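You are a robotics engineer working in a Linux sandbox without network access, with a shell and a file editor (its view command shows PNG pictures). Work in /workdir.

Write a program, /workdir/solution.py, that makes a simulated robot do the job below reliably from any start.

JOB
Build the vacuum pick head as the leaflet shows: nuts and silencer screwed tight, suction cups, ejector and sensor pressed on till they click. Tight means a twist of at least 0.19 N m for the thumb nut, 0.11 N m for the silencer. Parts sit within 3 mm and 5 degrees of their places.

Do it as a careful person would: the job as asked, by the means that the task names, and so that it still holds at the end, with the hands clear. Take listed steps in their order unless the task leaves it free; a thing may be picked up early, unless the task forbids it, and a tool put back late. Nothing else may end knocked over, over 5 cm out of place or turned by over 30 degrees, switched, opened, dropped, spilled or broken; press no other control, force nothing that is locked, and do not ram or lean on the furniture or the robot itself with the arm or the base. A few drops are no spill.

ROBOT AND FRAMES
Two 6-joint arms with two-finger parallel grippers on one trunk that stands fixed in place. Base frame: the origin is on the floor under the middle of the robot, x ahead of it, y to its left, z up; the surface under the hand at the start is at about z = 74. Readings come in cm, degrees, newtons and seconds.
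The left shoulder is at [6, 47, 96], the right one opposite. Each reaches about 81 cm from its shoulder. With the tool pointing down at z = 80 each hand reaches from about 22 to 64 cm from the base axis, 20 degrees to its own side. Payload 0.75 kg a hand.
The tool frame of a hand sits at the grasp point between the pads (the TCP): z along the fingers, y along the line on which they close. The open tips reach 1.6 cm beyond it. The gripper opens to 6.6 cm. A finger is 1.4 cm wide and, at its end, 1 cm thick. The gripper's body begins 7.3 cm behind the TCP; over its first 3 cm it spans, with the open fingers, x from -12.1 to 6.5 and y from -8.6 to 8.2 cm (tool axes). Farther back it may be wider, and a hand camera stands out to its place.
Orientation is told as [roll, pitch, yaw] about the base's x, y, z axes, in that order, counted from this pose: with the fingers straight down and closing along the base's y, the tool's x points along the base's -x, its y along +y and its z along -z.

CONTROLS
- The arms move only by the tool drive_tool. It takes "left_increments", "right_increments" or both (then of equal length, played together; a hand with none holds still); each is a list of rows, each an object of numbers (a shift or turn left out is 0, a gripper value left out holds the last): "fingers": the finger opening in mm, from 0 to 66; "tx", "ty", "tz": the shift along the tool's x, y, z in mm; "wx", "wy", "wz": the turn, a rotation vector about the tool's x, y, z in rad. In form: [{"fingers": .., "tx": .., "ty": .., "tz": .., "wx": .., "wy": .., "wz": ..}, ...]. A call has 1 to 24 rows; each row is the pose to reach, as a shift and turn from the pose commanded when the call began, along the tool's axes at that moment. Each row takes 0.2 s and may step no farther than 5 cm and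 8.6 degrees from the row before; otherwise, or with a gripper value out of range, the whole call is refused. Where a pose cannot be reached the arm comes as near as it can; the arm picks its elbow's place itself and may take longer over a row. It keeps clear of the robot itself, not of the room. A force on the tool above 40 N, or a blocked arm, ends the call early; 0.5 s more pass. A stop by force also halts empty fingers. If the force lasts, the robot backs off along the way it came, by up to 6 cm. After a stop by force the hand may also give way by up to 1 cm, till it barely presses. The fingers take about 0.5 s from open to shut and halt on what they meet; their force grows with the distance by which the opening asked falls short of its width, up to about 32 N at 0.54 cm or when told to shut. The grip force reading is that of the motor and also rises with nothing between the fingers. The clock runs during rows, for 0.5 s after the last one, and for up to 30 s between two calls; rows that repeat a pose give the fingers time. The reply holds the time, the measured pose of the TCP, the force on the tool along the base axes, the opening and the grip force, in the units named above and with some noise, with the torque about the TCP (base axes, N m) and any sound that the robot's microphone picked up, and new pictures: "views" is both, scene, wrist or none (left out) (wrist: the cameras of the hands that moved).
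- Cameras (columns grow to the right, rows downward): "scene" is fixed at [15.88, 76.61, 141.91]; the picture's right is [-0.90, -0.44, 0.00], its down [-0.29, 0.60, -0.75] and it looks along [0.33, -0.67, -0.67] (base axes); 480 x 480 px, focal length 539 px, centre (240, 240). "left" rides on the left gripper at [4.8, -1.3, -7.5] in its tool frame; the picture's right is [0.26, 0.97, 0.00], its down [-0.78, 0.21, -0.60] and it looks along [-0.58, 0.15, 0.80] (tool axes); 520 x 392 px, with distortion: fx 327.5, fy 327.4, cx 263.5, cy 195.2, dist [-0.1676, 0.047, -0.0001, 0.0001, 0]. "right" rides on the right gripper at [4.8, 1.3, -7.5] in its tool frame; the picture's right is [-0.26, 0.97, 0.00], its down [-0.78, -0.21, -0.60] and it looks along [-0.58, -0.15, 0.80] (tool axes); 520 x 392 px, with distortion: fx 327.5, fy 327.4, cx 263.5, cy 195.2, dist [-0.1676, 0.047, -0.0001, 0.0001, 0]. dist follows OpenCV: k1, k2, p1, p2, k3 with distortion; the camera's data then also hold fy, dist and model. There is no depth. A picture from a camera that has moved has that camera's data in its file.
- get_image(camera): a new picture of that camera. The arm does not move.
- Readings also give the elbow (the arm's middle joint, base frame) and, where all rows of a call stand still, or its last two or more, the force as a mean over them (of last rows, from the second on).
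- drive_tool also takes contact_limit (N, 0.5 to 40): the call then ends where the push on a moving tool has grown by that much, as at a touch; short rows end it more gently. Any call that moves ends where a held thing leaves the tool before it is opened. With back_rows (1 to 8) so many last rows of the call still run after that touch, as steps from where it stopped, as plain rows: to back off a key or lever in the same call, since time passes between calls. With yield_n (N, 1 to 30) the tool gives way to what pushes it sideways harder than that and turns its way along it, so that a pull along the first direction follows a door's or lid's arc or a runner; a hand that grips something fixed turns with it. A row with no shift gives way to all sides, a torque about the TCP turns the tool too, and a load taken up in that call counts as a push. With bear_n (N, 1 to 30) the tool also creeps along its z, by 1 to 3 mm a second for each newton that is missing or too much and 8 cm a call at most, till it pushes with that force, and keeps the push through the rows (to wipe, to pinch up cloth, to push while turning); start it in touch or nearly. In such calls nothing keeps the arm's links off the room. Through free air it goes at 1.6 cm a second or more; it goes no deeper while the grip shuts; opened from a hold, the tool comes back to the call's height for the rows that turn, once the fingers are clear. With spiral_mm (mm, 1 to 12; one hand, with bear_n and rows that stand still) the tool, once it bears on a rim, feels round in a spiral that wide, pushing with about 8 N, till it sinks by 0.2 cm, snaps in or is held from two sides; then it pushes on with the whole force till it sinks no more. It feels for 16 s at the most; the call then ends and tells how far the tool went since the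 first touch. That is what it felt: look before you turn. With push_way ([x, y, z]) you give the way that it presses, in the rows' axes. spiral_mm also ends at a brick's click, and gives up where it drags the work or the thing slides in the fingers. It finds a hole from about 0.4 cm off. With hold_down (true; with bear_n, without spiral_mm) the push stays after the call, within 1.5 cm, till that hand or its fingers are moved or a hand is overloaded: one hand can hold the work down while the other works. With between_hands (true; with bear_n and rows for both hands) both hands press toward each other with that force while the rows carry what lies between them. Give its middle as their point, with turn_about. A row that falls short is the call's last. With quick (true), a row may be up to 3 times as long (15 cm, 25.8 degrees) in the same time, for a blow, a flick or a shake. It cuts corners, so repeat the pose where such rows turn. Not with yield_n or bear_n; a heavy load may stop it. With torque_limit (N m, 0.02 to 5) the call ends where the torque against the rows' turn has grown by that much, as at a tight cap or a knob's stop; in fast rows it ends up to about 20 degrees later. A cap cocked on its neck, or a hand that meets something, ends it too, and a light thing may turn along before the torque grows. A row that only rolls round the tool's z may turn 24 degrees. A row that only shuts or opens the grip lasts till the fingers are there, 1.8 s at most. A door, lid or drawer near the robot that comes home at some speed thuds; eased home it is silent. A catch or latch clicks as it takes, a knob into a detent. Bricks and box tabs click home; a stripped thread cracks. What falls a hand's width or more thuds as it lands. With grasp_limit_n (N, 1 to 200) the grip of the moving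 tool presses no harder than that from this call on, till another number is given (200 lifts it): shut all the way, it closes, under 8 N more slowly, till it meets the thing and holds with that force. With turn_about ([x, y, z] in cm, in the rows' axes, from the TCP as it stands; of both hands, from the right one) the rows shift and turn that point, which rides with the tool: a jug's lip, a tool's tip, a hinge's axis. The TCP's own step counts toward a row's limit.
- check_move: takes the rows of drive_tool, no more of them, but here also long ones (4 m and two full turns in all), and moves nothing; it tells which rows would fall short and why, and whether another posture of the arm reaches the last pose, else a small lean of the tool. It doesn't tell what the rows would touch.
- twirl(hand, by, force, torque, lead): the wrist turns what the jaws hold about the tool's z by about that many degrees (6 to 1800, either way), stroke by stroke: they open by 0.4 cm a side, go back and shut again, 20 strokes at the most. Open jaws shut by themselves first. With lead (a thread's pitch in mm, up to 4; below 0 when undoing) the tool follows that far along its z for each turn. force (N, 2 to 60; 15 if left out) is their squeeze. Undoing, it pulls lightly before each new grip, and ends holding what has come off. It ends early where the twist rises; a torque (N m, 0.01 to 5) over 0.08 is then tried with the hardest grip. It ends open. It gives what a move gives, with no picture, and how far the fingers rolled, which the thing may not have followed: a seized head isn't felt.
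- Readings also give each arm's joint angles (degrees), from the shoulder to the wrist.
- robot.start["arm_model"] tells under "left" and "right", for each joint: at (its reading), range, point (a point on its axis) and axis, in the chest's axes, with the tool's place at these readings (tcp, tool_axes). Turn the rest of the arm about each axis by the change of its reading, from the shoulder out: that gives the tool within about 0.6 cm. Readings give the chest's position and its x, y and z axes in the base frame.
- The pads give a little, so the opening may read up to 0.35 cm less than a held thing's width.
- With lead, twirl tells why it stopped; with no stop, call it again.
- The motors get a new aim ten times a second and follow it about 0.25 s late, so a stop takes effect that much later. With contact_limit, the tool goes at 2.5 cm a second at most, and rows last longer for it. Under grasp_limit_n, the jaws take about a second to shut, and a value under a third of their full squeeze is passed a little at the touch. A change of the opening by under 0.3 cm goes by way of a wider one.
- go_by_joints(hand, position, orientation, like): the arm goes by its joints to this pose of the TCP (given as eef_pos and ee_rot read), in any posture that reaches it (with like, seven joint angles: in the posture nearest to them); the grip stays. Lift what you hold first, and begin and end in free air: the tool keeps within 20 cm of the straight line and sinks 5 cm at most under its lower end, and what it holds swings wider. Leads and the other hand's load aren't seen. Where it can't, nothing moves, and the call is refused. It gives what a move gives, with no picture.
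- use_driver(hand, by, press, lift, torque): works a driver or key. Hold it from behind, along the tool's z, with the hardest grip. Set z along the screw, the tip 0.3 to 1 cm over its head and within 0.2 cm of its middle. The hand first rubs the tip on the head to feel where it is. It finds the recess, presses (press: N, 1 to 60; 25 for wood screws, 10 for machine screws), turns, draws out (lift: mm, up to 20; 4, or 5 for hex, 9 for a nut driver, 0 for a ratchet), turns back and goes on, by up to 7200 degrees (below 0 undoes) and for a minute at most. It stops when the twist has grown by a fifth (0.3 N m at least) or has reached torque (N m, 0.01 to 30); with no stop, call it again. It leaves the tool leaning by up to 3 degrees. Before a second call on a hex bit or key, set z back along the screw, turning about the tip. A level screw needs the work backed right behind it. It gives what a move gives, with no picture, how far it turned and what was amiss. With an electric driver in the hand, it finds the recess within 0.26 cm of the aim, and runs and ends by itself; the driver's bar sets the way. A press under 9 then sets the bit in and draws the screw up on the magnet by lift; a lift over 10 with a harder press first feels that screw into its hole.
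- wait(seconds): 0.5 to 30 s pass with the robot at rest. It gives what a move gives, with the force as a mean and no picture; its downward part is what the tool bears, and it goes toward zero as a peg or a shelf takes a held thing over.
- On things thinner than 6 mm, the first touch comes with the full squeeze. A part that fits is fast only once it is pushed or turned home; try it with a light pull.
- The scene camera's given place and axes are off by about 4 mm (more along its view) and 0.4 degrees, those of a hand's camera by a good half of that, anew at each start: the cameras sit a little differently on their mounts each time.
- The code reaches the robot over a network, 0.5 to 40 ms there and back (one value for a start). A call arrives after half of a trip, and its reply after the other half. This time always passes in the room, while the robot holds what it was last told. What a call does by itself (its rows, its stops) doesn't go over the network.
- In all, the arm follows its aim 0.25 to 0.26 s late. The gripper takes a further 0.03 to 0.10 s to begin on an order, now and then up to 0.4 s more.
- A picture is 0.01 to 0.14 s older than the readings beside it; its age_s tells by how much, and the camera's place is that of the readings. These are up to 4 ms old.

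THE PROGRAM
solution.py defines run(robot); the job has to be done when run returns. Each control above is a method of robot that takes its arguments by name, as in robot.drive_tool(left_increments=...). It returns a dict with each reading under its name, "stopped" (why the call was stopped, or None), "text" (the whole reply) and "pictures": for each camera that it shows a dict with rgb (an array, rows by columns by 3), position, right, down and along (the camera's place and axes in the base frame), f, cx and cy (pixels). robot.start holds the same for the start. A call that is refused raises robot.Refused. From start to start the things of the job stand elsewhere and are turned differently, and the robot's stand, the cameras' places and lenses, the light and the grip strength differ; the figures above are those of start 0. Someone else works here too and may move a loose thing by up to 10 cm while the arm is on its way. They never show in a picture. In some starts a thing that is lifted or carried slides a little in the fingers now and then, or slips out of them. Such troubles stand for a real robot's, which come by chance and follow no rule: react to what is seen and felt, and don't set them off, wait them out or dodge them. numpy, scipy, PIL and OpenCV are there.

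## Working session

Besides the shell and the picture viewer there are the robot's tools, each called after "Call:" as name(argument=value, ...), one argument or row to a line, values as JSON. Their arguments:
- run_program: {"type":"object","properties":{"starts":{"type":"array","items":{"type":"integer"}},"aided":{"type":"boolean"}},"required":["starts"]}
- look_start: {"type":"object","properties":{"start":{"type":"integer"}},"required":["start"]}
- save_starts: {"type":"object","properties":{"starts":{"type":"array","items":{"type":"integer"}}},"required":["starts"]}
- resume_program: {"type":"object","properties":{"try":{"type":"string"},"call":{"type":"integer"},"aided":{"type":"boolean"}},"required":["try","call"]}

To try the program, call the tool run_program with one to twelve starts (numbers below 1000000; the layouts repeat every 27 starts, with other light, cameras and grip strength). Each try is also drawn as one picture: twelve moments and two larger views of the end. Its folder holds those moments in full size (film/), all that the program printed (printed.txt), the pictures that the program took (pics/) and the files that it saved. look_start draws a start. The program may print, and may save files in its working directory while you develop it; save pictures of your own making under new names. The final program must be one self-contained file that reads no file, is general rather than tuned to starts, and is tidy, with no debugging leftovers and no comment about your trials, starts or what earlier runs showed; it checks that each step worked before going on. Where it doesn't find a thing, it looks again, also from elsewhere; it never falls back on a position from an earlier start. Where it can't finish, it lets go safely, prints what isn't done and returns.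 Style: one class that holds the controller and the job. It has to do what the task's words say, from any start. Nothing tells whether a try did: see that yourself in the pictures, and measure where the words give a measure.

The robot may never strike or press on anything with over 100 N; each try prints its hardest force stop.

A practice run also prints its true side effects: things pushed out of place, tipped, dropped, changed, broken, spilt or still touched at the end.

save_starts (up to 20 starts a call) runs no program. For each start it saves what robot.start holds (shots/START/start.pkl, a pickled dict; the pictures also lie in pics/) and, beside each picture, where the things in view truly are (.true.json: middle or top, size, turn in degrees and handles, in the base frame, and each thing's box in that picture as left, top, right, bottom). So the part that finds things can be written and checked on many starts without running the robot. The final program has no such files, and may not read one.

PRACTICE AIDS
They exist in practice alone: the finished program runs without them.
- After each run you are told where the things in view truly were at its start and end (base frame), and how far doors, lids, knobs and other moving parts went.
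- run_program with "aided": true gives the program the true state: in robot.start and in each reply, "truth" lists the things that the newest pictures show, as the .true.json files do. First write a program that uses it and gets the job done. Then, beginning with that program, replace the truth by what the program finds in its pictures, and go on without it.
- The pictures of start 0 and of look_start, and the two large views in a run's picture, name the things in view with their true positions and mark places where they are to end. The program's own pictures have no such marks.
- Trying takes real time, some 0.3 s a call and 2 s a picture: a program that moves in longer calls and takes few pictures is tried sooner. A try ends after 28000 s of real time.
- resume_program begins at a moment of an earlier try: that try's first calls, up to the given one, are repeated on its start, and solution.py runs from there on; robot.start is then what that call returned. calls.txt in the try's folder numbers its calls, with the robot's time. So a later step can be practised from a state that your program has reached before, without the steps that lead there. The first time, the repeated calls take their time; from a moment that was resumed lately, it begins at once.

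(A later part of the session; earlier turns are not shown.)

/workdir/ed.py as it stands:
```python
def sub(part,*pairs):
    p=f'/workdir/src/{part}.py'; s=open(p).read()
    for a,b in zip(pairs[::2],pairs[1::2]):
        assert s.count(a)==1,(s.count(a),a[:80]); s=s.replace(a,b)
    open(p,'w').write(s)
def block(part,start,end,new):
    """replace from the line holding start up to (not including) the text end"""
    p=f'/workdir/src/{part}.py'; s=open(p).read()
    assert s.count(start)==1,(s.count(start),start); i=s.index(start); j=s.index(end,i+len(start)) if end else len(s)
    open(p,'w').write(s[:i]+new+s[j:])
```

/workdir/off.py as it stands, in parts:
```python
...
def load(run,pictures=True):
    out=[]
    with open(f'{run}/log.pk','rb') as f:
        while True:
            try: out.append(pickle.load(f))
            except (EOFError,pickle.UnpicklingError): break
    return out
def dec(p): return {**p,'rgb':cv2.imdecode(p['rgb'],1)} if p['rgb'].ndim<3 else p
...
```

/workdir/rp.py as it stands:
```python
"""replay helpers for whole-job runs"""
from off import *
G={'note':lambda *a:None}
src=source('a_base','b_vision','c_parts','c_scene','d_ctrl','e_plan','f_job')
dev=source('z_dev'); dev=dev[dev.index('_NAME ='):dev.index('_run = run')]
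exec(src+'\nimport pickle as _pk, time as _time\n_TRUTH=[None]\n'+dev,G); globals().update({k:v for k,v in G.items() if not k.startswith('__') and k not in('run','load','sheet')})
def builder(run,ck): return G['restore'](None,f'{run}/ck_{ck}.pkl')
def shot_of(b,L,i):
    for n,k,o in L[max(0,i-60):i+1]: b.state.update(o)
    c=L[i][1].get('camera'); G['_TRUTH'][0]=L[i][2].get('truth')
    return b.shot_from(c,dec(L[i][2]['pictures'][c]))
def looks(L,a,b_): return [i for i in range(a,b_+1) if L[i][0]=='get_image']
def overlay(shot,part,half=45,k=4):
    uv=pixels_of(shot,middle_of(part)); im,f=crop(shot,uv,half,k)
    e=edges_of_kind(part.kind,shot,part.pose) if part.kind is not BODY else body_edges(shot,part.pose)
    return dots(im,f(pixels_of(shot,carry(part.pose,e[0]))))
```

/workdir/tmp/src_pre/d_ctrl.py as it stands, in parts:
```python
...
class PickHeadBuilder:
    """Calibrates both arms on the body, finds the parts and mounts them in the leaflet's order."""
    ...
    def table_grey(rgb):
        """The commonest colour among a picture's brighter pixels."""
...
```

View /workdir/tmp/a.png

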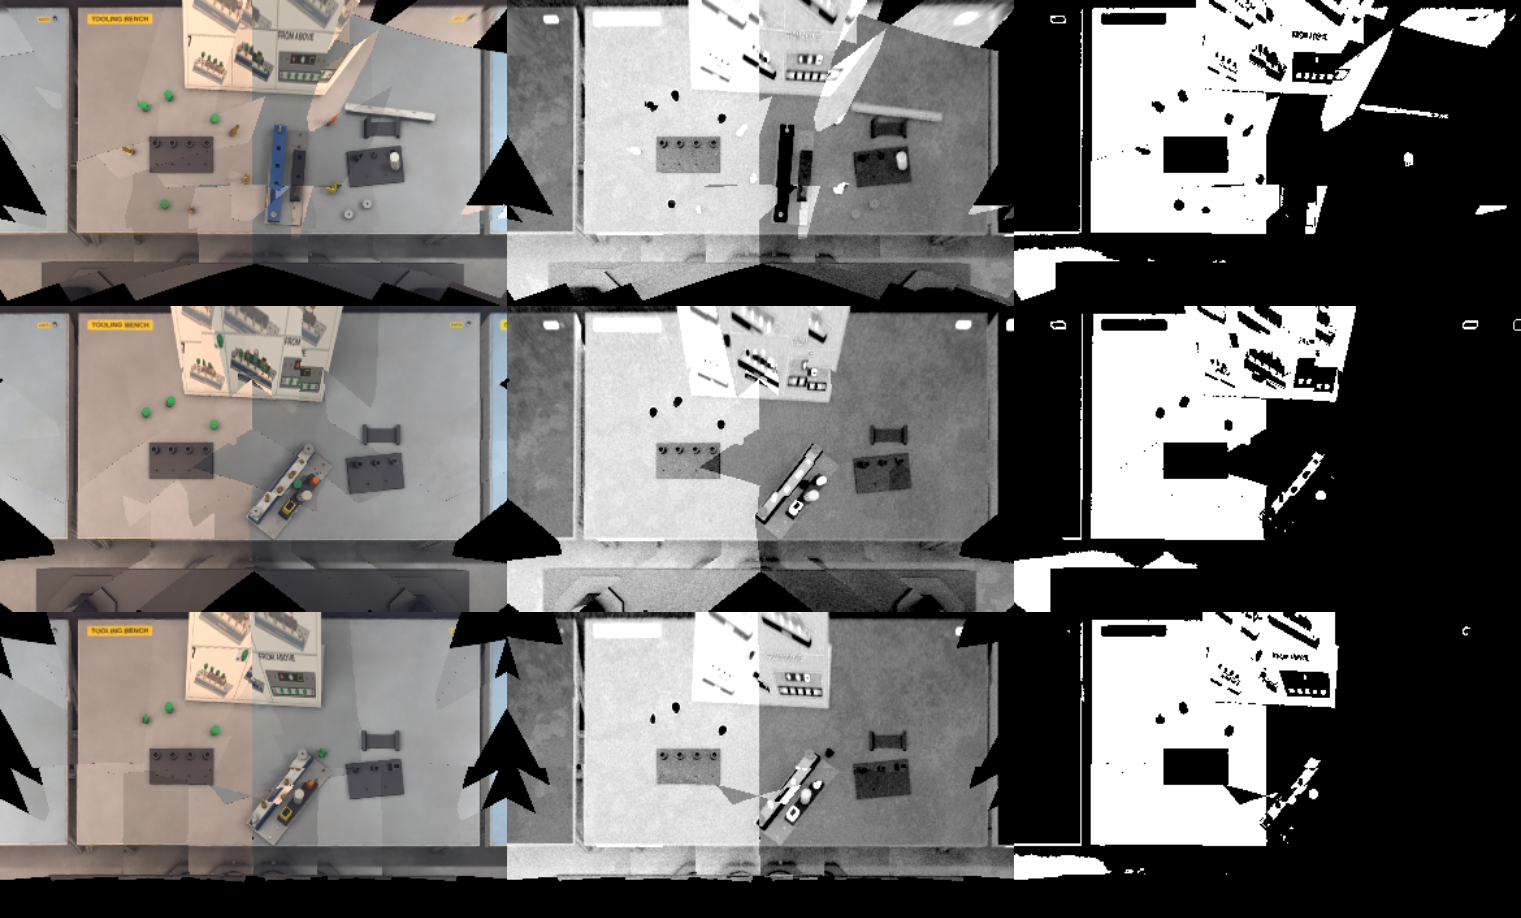

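```bash
cd /workdir && cat > t79.py <<'EOF'
from rp import *
import pickle
def first(run,n):
    out=[]
    with open(f'{run}/log.pk','rb') as f:
        try:
            while len(out)<n: out.append(pickle.load(f))
        except EOFError: pass
    return out
tg=PickHeadBuilder.table_grey
for p in sorted(glob.glob('runs/0[23]*/log.pk'))[::-1][:60]:
    run=p[:-7]; L=first(run,72)
    if not L[0][2].get('pictures') or 'scene' not in L[0][2]['pictures']: continue
    s=run[5:]
    for h in ('left','right'):
        g0=tg(dec(L[0][2]['pictures'][h])['rgb'])
        gs=np.array([tg(dec(o['pictures'][h])['rgb']) for n,k,o in L[1:] if n=='get_image' and k['camera']==h])
        if len(gs)<10: continue
        cal,ov=gs[:7],gs[7:13]; m=np.median(cal,0)
        cast=lambda g:(g[...,0]-g[...,2])/g.mean(-1)
        s+=' | %s pos %s start/cal %.2f cast %+.3f ; cal rng %.2f-%.2f cast %+.3f %+.3f ; ov %.2f-%.2f'%(h[0],np.round(L[0][2][h+'_eef_pos']).astype(int).tolist(),g0.mean()/m.mean(),cast(g0)-cast(m),cal.mean(1).min()/m.mean(),cal.mean(1).max()/m.mean(),(cast(cal)-cast(m)).min(),(cast(cal)-cast(m)).max(),ov.mean(1).min()/m.mean(),ov.mean(1).max()/m.mean())
    print(s)
EOF
python3 t79.py | cut -c1-260
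```

```text
036_start230 | l pos [36, 22, 99] start/cal 1.03 cast +0.006 ; cal rng 0.97-1.11 cast -0.005 +0.001 ; ov 1.00-1.06 | r pos [34, -8, 104] start/cal 1.06 cast -0.024 ; cal rng 0.88-1.05 cast -0.011 +0.000 ; ov 0.93-1.22
036_start229 | l pos [35, 5, 99] start/cal 1.08 cast +0.004 ; cal rng 0.98-1.17 cast -0.007 +0.000 ; ov 1.08-1.14 | r pos [37, -25, 98] start/cal 0.98 cast -0.013 ; cal rng 0.88-1.12 cast -0.002 +0.005 ; ov 0.86-0.99
036_start228 | l pos [36, 68, 104] start/cal 0.91 cast -0.193 ; cal rng 0.90-1.05 cast -0.006 +0.000 ; ov 0.89-1.03 | r pos [36, -21, 99] start/cal 1.13 cast -0.012 ; cal rng 0.97-1.06 cast -0.001 +0.002 ; ov 0.97-1.30
036_start177 | l pos [47, 30, 99] start/cal 1.13 cast +0.000 ; cal rng 0.98-1.12 cast -0.006 +0.003 ; ov 0.93-1.09 | r pos [28, -6, 106] start/cal 0.96 cast -0.011 ; cal rng 0.92-1.06 cast -0.002 +0.001 ; ov 0.90-1.05
036_start157 | l pos [37, 19, 100] start/cal 0.93 cast +0.004 ; cal rng 0.97-1.10 cast -0.003 +0.003 ; ov 0.95-1.06 | r pos [35, -8, 100] start/cal 0.92 cast -0.011 ; cal rng 0.97-1.05 cast -0.001 +0.003 ; ov 0.97-1.15
036_start152 | l pos [35, 8, 98] start/cal 1.06 cast +0.006 ; cal rng 0.90-1.14 cast +0.000 +0.011 ; ov 0.98-1.15 | r pos [36, -21, 104] start/cal 1.00 cast -0.004 ; cal rng 0.82-1.05 cast -0.002 +0.005 ; ov 0.97-1.13
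036_start150 | l pos [36, 28, 99] start/cal 1.03 cast +0.001 ; cal rng 0.94-1.09 cast -0.005 +0.004 ; ov 1.04-1.11 | r pos [35, -6, 102] start/cal 1.00 cast -0.017 ; cal rng 0.97-1.02 cast -0.002 +0.003 ; ov 0.99-1.18
036_start141 | l pos [29, 5, 107] start/cal 0.92 cast -0.000 ; cal rng 0.89-1.13 cast -0.007 +0.014 ; ov 0.96-1.07 | r pos [36, -21, 98] start/cal 1.12 cast -0.002 ; cal rng 0.92-1.12 cast +0.000 +0.009 ; ov 0.97-1.17
035_start177 | l pos [47, 30, 99] start/cal 1.13 cast +0.003 ; cal rng 0.98-1.12 cast -0.003 +0.005 ; ov 0.97-1.11 | r pos [28, -6, 106] start/cal 0.96 cast -0.010 ; cal rng 0.92-1.06 cast +0.000 +0.002 ; ov 0.89-1.04
035_start160 | l pos [33, 30, 107] start/cal 1.05 cast +0.003 ; cal rng 0.92-1.06 cast +0.000 +0.008 ; ov 0.97-1.13 | r pos [35, -7, 101] start/cal 1.10 cast -0.014 ; cal rng 0.93-1.09 cast -0.005 +0.000 ; ov 0.96-1.13
035_start157 | l pos [37, 19, 100] start/cal 0.93 cast +0.007 ; cal rng 0.95-1.07 cast -0.001 +0.005 ; ov 0.98-1.11 | r pos [35, -8, 100] start/cal 0.91 cast -0.012 ; cal rng 0.95-1.04 cast -0.002 +0.003 ; ov 0.92-1.10
035_start152 | l pos [35, 8, 98] start/cal 1.04 cast +0.006 ; cal rng 0.88-1.08 cast -0.000 +0.011 ; ov 0.92-1.06 | r pos [36, -21, 104] start/cal 1.00 cast -0.005 ; cal rng 0.82-1.06 cast -0.002 +0.005 ; ov 0.95-1.08
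035_start150 | l pos [36, 28, 99] start/cal 1.03 cast +0.001 ; cal rng 0.94-1.05 cast -0.006 +0.004 ; ov 1.04-1.11 | r pos [35, -6, 102] start/cal 1.00 cast -0.019 ; cal rng 0.97-1.03 cast -0.002 +0.002 ; ov 0.99-1.18
035_start148 | l pos [35, 6, 98] start/cal 1.06 cast +0.008 ; cal rng 0.94-1.11 cast +0.000 +0.006 ; ov 1.01-1.08 | r pos [35, -23, 104] start/cal 1.08 cast -0.016 ; cal rng 0.97-1.02 cast -0.004 +0.005 ; ov 0.94-1.18
035_start145 | l pos [36, 22, 102] start/cal 0.94 cast +0.000 ; cal rng 0.86-1.11 cast -0.003 +0.012 ; ov 0.87-1.04 | r pos [34, -11, 103] start/cal 1.09 cast -0.003 ; cal rng 0.93-1.03 cast -0.001 +0.004 ; ov 0.95-1.26
035_start141 | l pos [29, 5, 107] start/cal 0.93 cast -0.005 ; cal rng 0.90-1.13 cast -0.010 +0.006 ; ov 0.96-1.07 | r pos [36, -21, 98] start/cal 1.12 cast -0.003 ; cal rng 0.92-1.11 cast +0.000 +0.006 ; ov 1.00-1.15
034_start212 | l pos [32, 16, 103] start/cal 0.96 cast -0.006 ; cal rng 0.95-1.09 cast -0.008 +0.000 ; ov 0.96-1.04 | r pos [33, -12, 101] start/cal 0.98 cast +0.001 ; cal rng 0.96-1.06 cast -0.009 +0.013 ; ov 1.02-1.15
034_start207 | l pos [32, 14, 106] start/cal 1.02 cast +0.002 ; cal rng 0.87-1.09 cast -0.001 +0.005 ; ov 0.99-1.09 | r pos [33, -12, 98] start/cal 0.83 cast -0.006 ; cal rng 0.95-1.03 cast -0.002 +0.001 ; ov 0.95-1.08
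034_start206 | l pos [35, 5, 104] start/cal 1.01 cast +0.009 ; cal rng 0.91-1.14 cast -0.001 +0.006 ; ov 1.03-1.13 | r pos [41, -31, 108] start/cal 0.99 cast -0.018 ; cal rng 0.89-1.07 cast -0.003 +0.004 ; ov 0.95-1.08
034_start204 | l pos [45, 30, 99] start/cal 1.01 cast +0.004 ; cal rng 0.96-1.06 cast -0.005 +0.001 ; ov 0.92-1.15 | r pos [35, -6, 101] start/cal 0.98 cast -0.012 ; cal rng 0.93-1.04 cast -0.001 +0.002 ; ov 0.94-1.17
034_start202 | l pos [35, 5, 98] start/cal 1.03 cast +0.002 ; cal rng 0.90-1.06 cast -0.003 +0.000 ; ov 0.96-1.08 | r pos [39, -29, 107] start/cal 1.05 cast -0.012 ; cal rng 0.90-1.08 cast -0.005 +0.004 ; ov 0.91-1.06
034_start201 | l pos [35, 7, 102] start/cal 0.99 cast +0.000 ; cal rng 0.90-1.06 cast -0.005 +0.003 ; ov 0.96-1.13 | r pos [37, -20, 102] start/cal 0.85 cast -0.009 ; cal rng 0.95-1.12 cast -0.002 +0.005 ; ov 0.90-1.03
034_start184 | l pos [39, 24, 105] start/cal 1.05 cast +0.008 ; cal rng 0.93-1.09 cast -0.002 +0.004 ; ov 0.97-1.14 | r pos [34, -10, 100] start/cal 1.03 cast -0.015 ; cal rng 0.96-1.07 cast -0.004 +0.002 ; ov 1.05-1.14
034_start172 | l pos [32, 14, 100] start/cal 0.88 cast +0.000 ; cal rng 0.83-1.08 cast -0.009 +0.005 ; ov 0.84-1.07 | r pos [34, -11, 105] start/cal 1.04 cast -0.016 ; cal rng 0.90-1.15 cast -0.008 +0.002 ; ov 0.99-1.06
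034_start171 | l pos [35, 4, 102] start/cal 0.96 cast +0.010 ; cal rng 0.91-1.05 cast -0.006 +0.005 ; ov 0.90-1.12 | r pos [36, -21, 102] start/cal 0.95 cast -0.018 ; cal rng 0.92-1.07 cast -0.007 +0.001 ; ov 0.92-1.05
034_start169 | l pos [32, 14, 106] start/cal 1.03 cast +0.001 ; cal rng 0.96-1.14 cast -0.008 +0.007 ; ov 0.96-1.09 | r pos [32, -15, 102] start/cal 0.96 cast -0.007 ; cal rng 0.97-1.09 cast -0.007 +0.000 ; ov 0.95-1.21
034_start165 | l pos [32, 15, 104] start/cal 0.98 cast -0.000 ; cal rng 0.98-1.06 cast -0.011 +0.003 ; ov 1.01-1.18 | r pos [38, -18, 99] start/cal 1.00 cast -0.009 ; cal rng 0.93-1.07 cast -0.006 +0.005 ; ov 1.04-1.13
034_start162 | l pos [35, 22, 99] start/cal 0.95 cast +0.010 ; cal rng 0.76-1.10 cast -0.005 +0.001 ; ov 0.89-1.07 | r pos [27, -11, 107] start/cal 0.99 cast -0.014 ; cal rng 0.94-1.05 cast +0.000 +0.008 ; ov 1.00-1.12
031_start187 | l pos [34, 24, 102] start/cal 1.03 cast -0.004 ; cal rng 0.96-1.05 cast -0.015 +0.000 ; ov 0.95-1.06 | r pos [35, -6, 98] start/cal 0.95 cast +0.008 ; cal rng 0.94-1.13 cast -0.015 +0.017 ; ov 0.95-1.07
031_start184 | l pos [39, 24, 105] start/cal 1.04 cast +0.007 ; cal rng 0.92-1.08 cast -0.003 +0.003 ; ov 0.97-1.13 | r pos [34, -10, 100] start/cal 1.03 cast -0.012 ; cal rng 0.88-1.08 cast -0.001 +0.006 ; ov 1.05-1.13
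031_start172 | l pos [32, 14, 100] start/cal 0.89 cast -0.000 ; cal rng 0.84-1.09 cast -0.009 +0.004 ; ov 0.92-1.10 | r pos [34, -11, 105] start/cal 1.04 cast -0.016 ; cal rng 0.89-1.08 cast -0.007 +0.004 ; ov 1.02-1.21
031_start171 | l pos [35, 4, 102] start/cal 0.97 cast +0.004 ; cal rng 0.92-1.05 cast -0.012 +0.000 ; ov 0.90-1.12 | r pos [36, -21, 102] start/cal 0.95 cast -0.018 ; cal rng 0.93-1.07 cast -0.008 +0.001 ; ov 0.92-1.05
031_start169 | l pos [32, 14, 106] start/cal 1.03 cast +0.002 ; cal rng 0.97-1.14 cast -0.007 +0.008 ; ov 0.96-1.10 | r pos [32, -15, 102] start/cal 0.96 cast -0.006 ; cal rng 0.98-1.09 cast -0.007 +0.001 ; ov 0.95-1.21
031_start168 | l pos [28, 5, 108] start/cal 1.03 cast +0.017 ; cal rng 0.78-1.15 cast +0.000 +0.054 ; ov 1.10-1.16 | r pos [40, -31, 108] start/cal 1.00 cast -0.028 ; cal rng 0.94-1.16 cast -0.013 +0.000 ; ov 0.92-1.04
031_start166 | l pos [27, 10, 107] start/cal 1.08 cast +0.010 ; cal rng 0.92-1.07 cast +0.000 +0.011 ; ov 0.97-1.10 | r pos [33, -12, 100] start/cal 0.98 cast -0.012 ; cal rng 0.97-1.07 cast -0.015 +0.000 ; ov 0.99-1.15
031_start165 | l pos [32, 15, 104] start/cal 0.98 cast +0.002 ; cal rng 0.97-1.08 cast -0.008 +0.006 ; ov 1.00-1.17 | r pos [38, -18, 99] start/cal 1.00 cast -0.009 ; cal rng 0.93-1.07 cast -0.005 +0.005 ; ov 1.03-1.14
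031_start164 | l pos [33, 14, 101] start/cal 1.03 cast +0.011 ; cal rng 0.97-1.05 cast -0.011 +0.011 ; ov 0.99-1.11 | r pos [32, -14, 106] start/cal 0.94 cast -0.024 ; cal rng 0.92-1.10 cast -0.017 +0.000 ; ov 0.92-1.00
031_start162 | l pos [35, 22, 99] start/cal 0.95 cast +0.009 ; cal rng 0.76-1.10 cast -0.006 +0.000 ; ov 0.89-1.07 | r pos [27, -11, 107] start/cal 0.99 cast -0.014 ; cal rng 0.94-1.05 cast +0.000 +0.008 ; ov 1.01-1.12
030_start156 | l pos [35, 4, 102] start/cal 0.98 cast +0.009 ; cal rng 0.75-1.11 cast -0.007 +0.027 ; ov 0.98-1.09 | r pos [41, -42, 104] start/cal 1.06 cast -0.032 ; cal rng 0.92-1.13 cast -0.004 +0.029 ; ov 1.05-1.15
027_start14 | l pos [37, 25, 108] start/cal 1.04 cast +0.012 ; cal rng 0.90-1.08 cast -0.001 +0.012 ; ov 1.00-1.19 | r pos [34, -10, 102] start/cal 0.99 cast -0.020 ; cal rng 0.88-1.10 cast -0.007 +0.004 ; ov 0.91-1.05
026_start3
025_start3
024_start6 | l pos [34, 11, 103] start/cal 0.96 cast +0.002 ; cal rng 0.83-1.07 cast -0.010 +0.026 ; ov 0.96-1.09 | r pos [36, -21, 102] start/cal 0.96 cast -0.015 ; cal rng 0.97-1.08 cast -0.007 +0.001 ; ov 1.01-1.15
023_start134 | l pos [36, 22, 107] start/cal 0.98 cast +0.001 ; cal rng 0.96-1.06 cast -0.006 +0.005 ; ov 0.92-1.15 | r pos [34, -8, 100] start/cal 0.96 cast -0.007 ; cal rng 0.96-1.07 cast +0.000 +0.008 ; ov 0.93-1.08
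023_start133
023_start132 | l pos [38, 17, 98] start/cal 0.87 cast -0.000 ; cal rng 0.88-1.19 cast -0.005 +0.007 ; ov 0.94-1.12 | r pos [34, -10, 102] start/cal 0.92 cast -0.024 ; cal rng 0.96-1.08 cast -0.003 +0.002 ; ov 1.04-1.18
023_start131 | l pos [33, 14, 102] start/cal 0.99 cast +0.003 ; cal rng 0.90-1.13 cast -0.005 +0.017 ; ov 0.95-1.11 | r pos [34, -11, 102] start/cal 1.00 cast -0.007 ; cal rng 0.95-1.10 cast -0.000 +0.005 ; ov 0.95-1.01
023_start130 | l pos [37, 19, 100] start/cal 0.97 cast +0.001 ; cal rng 0.98-1.06 cast -0.005 +0.002 ; ov 0.98-1.07 | r pos [28, -9, 107] start/cal 0.93 cast -0.013 ; cal rng 0.96-1.09 cast -0.008 +0.002 ; ov 0.90-1.02
023_start129 | l pos [29, 5, 106] start/cal 0.90 cast +0.004 ; cal rng 0.83-1.05 cast -0.002 +0.026 ; ov 0.94-1.12 | r pos [42, -39, 102] start/cal 0.93 cast -0.021 ; cal rng 0.83-1.02 cast -0.004 +0.004 ; ov 0.97-1.02
023_start128 | l pos [27, 11, 107] start/cal 1.02 cast +0.006 ; cal rng 0.84-1.05 cast -0.004 +0.005 ; ov 0.93-1.06 | r pos [34, -11, 105] start/cal 0.89 cast -0.011 ; cal rng 0.89-1.02 cast -0.006 +0.004 ; ov 0.84-1.02
023_start127 | l pos [38, 63, 94] start/cal 1.03 cast -0.186 ; cal rng 0.89-1.06 cast -0.003 +0.006 ; ov 0.93-1.05 | r pos [40, -37, 103] start/cal 1.09 cast -0.024 ; cal rng 0.93-1.07 cast -0.001 +0.004 ; ov 1.03-1.18
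023_start126 | l pos [31, 17, 105] start/cal 0.97 cast +0.008 ; cal rng 0.82-1.03 cast +0.000 +0.006 ; ov 0.92-1.00 | r pos [33, -12, 103] start/cal 0.99 cast -0.015 ; cal rng 0.92-1.10 cast -0.004 +0.000 ; ov 0.96-1.12
022_start125 | l pos [29, 4, 108] start/cal 0.94 cast +0.001 ; cal rng 0.90-1.08 cast -0.007 +0.003 ; ov 1.06-1.17 | r pos [41, -30, 105] start/cal 0.97 cast -0.020 ; cal rng 0.87-1.03 cast -0.004 +0.004 ; ov 0.90-1.03
022_start124 | l pos [34, 10, 100] start/cal 1.00 cast +0.004 ; cal rng 0.93-1.03 cast -0.003 +0.005 ; ov 0.88-1.07
022_start123 | l pos [34, 24, 101] start/cal 0.98 cast +0.002 ; cal rng 0.94-1.04 cast -0.002 +0.007 ; ov 0.95-1.08 | r pos [35, -4, 95] start/cal 0.90 cast -0.018 ; cal rng 0.89-1.04 cast -0.005 +0.004 ; ov 1.02-1.21
022_start122 | l pos [31, 17, 107] start/cal 1.08 cast +0.009 ; cal rng 0.94-1.11 cast +0.000 +0.007 ; ov 0.93-1.08 | r pos [34, -9, 97] start/cal 1.05 cast -0.020 ; cal rng 0.95-1.18 cast -0.006 +0.003 ; ov 0.96-1.11
022_start121 | l pos [35, 6, 99] start/cal 0.94 cast +0.000 ; cal rng 0.90-1.07 cast -0.004 +0.006 ; ov 1.03-1.29 | r pos [31, -17, 108] start/cal 0.96 cast -0.014 ; cal rng 0.82-1.07 cast -0.011 +0.001 ; ov 0.89-1.00
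022_start120 | l pos [28, 6, 108] start/cal 0.96 cast +0.005 ; cal rng 0.85-1.06 cast -0.004 +0.004 ; ov 0.92-1.02 | r pos [47, -34, 100] start/cal 0.95 cast -0.024 ; cal rng 0.96-1.14 cast -0.004 +0.002 ; ov 0.96-1.14
022_start119 | l pos [32, 15, 107] start/cal 1.01 cast +0.007 ; cal rng 0.89-1.04 cast -0.003 +0.002 ; ov 0.95-1.21 | r pos [39, -16, 98] start/cal 0.92 cast -0.015 ; cal rng 0.87-1.11 cast -0.008 +0.001 ; ov 0.94-1.02
022_start118 | l pos [44, 25, 98] start/cal 0.98 cast +0.015 ; cal rng 0.94-1.01 cast +0.000 +0.005 ; ov 0.93-1.07 | r pos [28, -7, 108] start/cal 0.99 cast -0.008 ; cal rng 0.94-1.06 cast -0.002 +0.005 ; ov 0.93-1.11
```

```bash
cd /workdir && python3 - <<'EOF'
from ed import sub
sub('d_ctrl','''        self.grey = {name: self.table_grey(picture["rgb"])
                     for name, picture in robot.start["pictures"].items()}
''','''        self.greys = {name: [] for name in robot.start["pictures"]}
''','''        rgb = (picture["rgb"] / self.grey[name]).astype(np.float32)
''','''        """A camera's first pictures tell the table's grey; a single one may show another bench."""
        if len(self.greys[name]) < 8:
            self.greys[name].append(self.table_grey(picture["rgb"]))
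        rgb = (picture["rgb"] / np.median(self.greys[name], 0)).astype(np.float32)
''')
EOF
cat src/x_probe.py; ls shots | wc -l; ls shots | sort -n | tr '\n' ' '
```

```text
def run(robot):
    b = PickHeadBuilder(robot); rng = np.random.default_rng(int(robot.start["right_eef_pos"][0] * 100)); out = []
    [b.park(h) for h in HANDS]
    while len(out) < 700:
        hand = HANDS[len(out) % 2]; S = b.shoulder[hand]; s = SIDE[hand]
        T = leaning_tool(S[0] + rng.uniform(25, 72), S[1], TABLE + rng.choice([rng.uniform(2, 12), rng.uniform(2, 36)]), rng.uniform(-180, 180) * DEG, rng.uniform(0, 58) * DEG) @ turn(z=rng.uniform(-3, 3))
        q = arm_joints(S, T)
        if abs(q[5]) > 2.4 or not ((q > JOINT_LOW) & (q < JOINT_HIGH)).all() or abs(q[3]) > 100 * DEG: continue
        q0 = arm_joints(S, b.aim[hand]); q[0] = -s * 54 * DEG
        qs = list(np.linspace(q0, q, 6)[1:]) + [np.r_[-s * a * DEG, q[1:]] for a in np.arange(58, 96, 2)]
        rows = [dict(zip(("wx", "wy", "wz", "tx", "ty", "tz"), map(float, vector_of(inverse(b.aim[hand]) @ arm_chain(S, r)[0]) * np.array([1, 1, 1, 10, 10, 10])))) for r in qs]
        try: text = robot.check_move(**{hand + "_increments": rows})["text"]
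        except robot.Refused as e: text = "REF " + str(e)
        out.append((hand, np.array(qs), text))
    _pk.dump((b.shoulder, out), open("probe.pkl", "wb"))
30
0 1 2 3 4 5 6 7 8 9 10 11 12 13 14 15 16 17 18 19 20 21 22 23 24 25 26 27 28 29 
```

Call:
save_starts(
  starts=[1000,1001,1002,1003,1004,1005,1006,1007,1008,1009,1010,1011,1012,1013,1014,1015,1016,1017,1018,1019],
)

```text
shots/1000: start.pkl, pics/000_scene.true.json, pics/000_right.true.json, pics/000_left.true.json
shots/1001: start.pkl, pics/000_scene.true.json, pics/000_right.true.json, pics/000_left.true.json
shots/1002: start.pkl, pics/000_scene.true.json, pics/000_right.true.json, pics/000_left.true.json
shots/1003: start.pkl, pics/000_scene.true.json, pics/000_right.true.json, pics/000_left.true.json
shots/1004: start.pkl, pics/000_scene.true.json, pics/000_right.true.json, pics/000_left.true.json
shots/1005: start.pkl, pics/000_scene.true.json, pics/000_right.true.json, pics/000_left.true.json
shots/1006: start.pkl, pics/000_scene.true.json, pics/000_right.true.json, pics/000_left.true.json
shots/1007: start.pkl, pics/000_scene.true.json, pics/000_right.true.json, pics/000_left.true.json
shots/1008: start.pkl, pics/000_scene.true.json, pics/000_right.true.json, pics/000_left.true.json
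shots/1009: start.pkl, pics/000_scene.true.json, pics/000_right.true.json, pics/000_left.true.json
shots/1010: start.pkl, pics/000_scene.true.json, pics/000_right.true.json, pics/000_left.true.json
shots/1011: start.pkl, pics/000_scene.true.json, pics/000_right.true.json, pics/000_left.true.json
shots/1012: start.pkl, pics/000_scene.true.json, pics/000_right.true.json, pics/000_left.true.json
shots/1013: start.pkl, pics/000_scene.true.json, pics/000_right.true.json, pics/000_left.true.json
shots/1014: start.pkl, pics/000_scene.true.json, pics/000_right.true.json, pics/000_left.true.json
shots/1015: start.pkl, pics/000_scene.true.json, pics/000_right.true.json, pics/000_left.true.json
shots/1016: start.pkl, pics/000_scene.true.json, pics/000_right.true.json, pics/000_left.true.json
shots/1017: start.pkl, pics/000_scene.true.json, pics/000_right.true.json, pics/000_left.true.json
shots/1018: start.pkl, pics/000_scene.true.json, pics/000_right.true.json, pics/000_left.true.json
shots/1019: start.pkl, pics/000_scene.true.json, pics/000_right.true.json, pics/000_left.true.json
```

```bash
cd /workdir && ls src old | head -80 && wc -l src/*.py && cat build.sh && diff -r old/src_036 src
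```

```text
old:
solution_032_final.py
src1
src_028
src_029
src_030
src_031
src_034
src_035
src_036
src_ctx5
x

src:
a_base.py
b_vision.py
c_parts.py
c_scene.py
d_ctrl.py
e_plan.py
f_job.py
x_chan.py
x_drop.py
x_probe.py
z_dev.py
   177 src/a_base.py
   194 src/b_vision.py
   497 src/c_parts.py
   338 src/c_scene.py
   523 src/d_ctrl.py
   321 src/e_plan.py
   588 src/f_job.py
    25 src/x_chan.py
    23 src/x_drop.py
    17 src/x_probe.py
    90 src/z_dev.py
  2793 total
#!/bin/bash
# build.sh dev [extra parts] | final  -> solution.py
cd /workdir; out=solution.py; : > $out; mode=$1; shift
for p in a_base b_vision c_parts c_scene d_ctrl e_plan f_job "$@"; do cat src/$p.py >> $out; done
if [ "$mode" = final ]; then sed -i '/#D$/d' $out; else cat src/z_dev.py >> $out; fi
python3 -m py_compile $out && wc -l $out
diff -r old/src_036/d_ctrl.py src/d_ctrl.py
62,63c62
<         self.grey = {name: self.table_grey(picture["rgb"])
<                      for name, picture in robot.start["pictures"].items()}
---
>         self.greys = {name: [] for name in robot.start["pictures"]}
155c154,157
<         rgb = (picture["rgb"] / self.grey[name]).astype(np.float32)
---
>         """A camera's first pictures tell the table's grey; a single one may show another bench."""
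>         if len(self.greys[name]) < 8:
>             self.greys[name].append(self.table_grey(picture["rgb"]))
>         rgb = (picture["rgb"] / np.median(self.greys[name], 0)).astype(np.float32)
```

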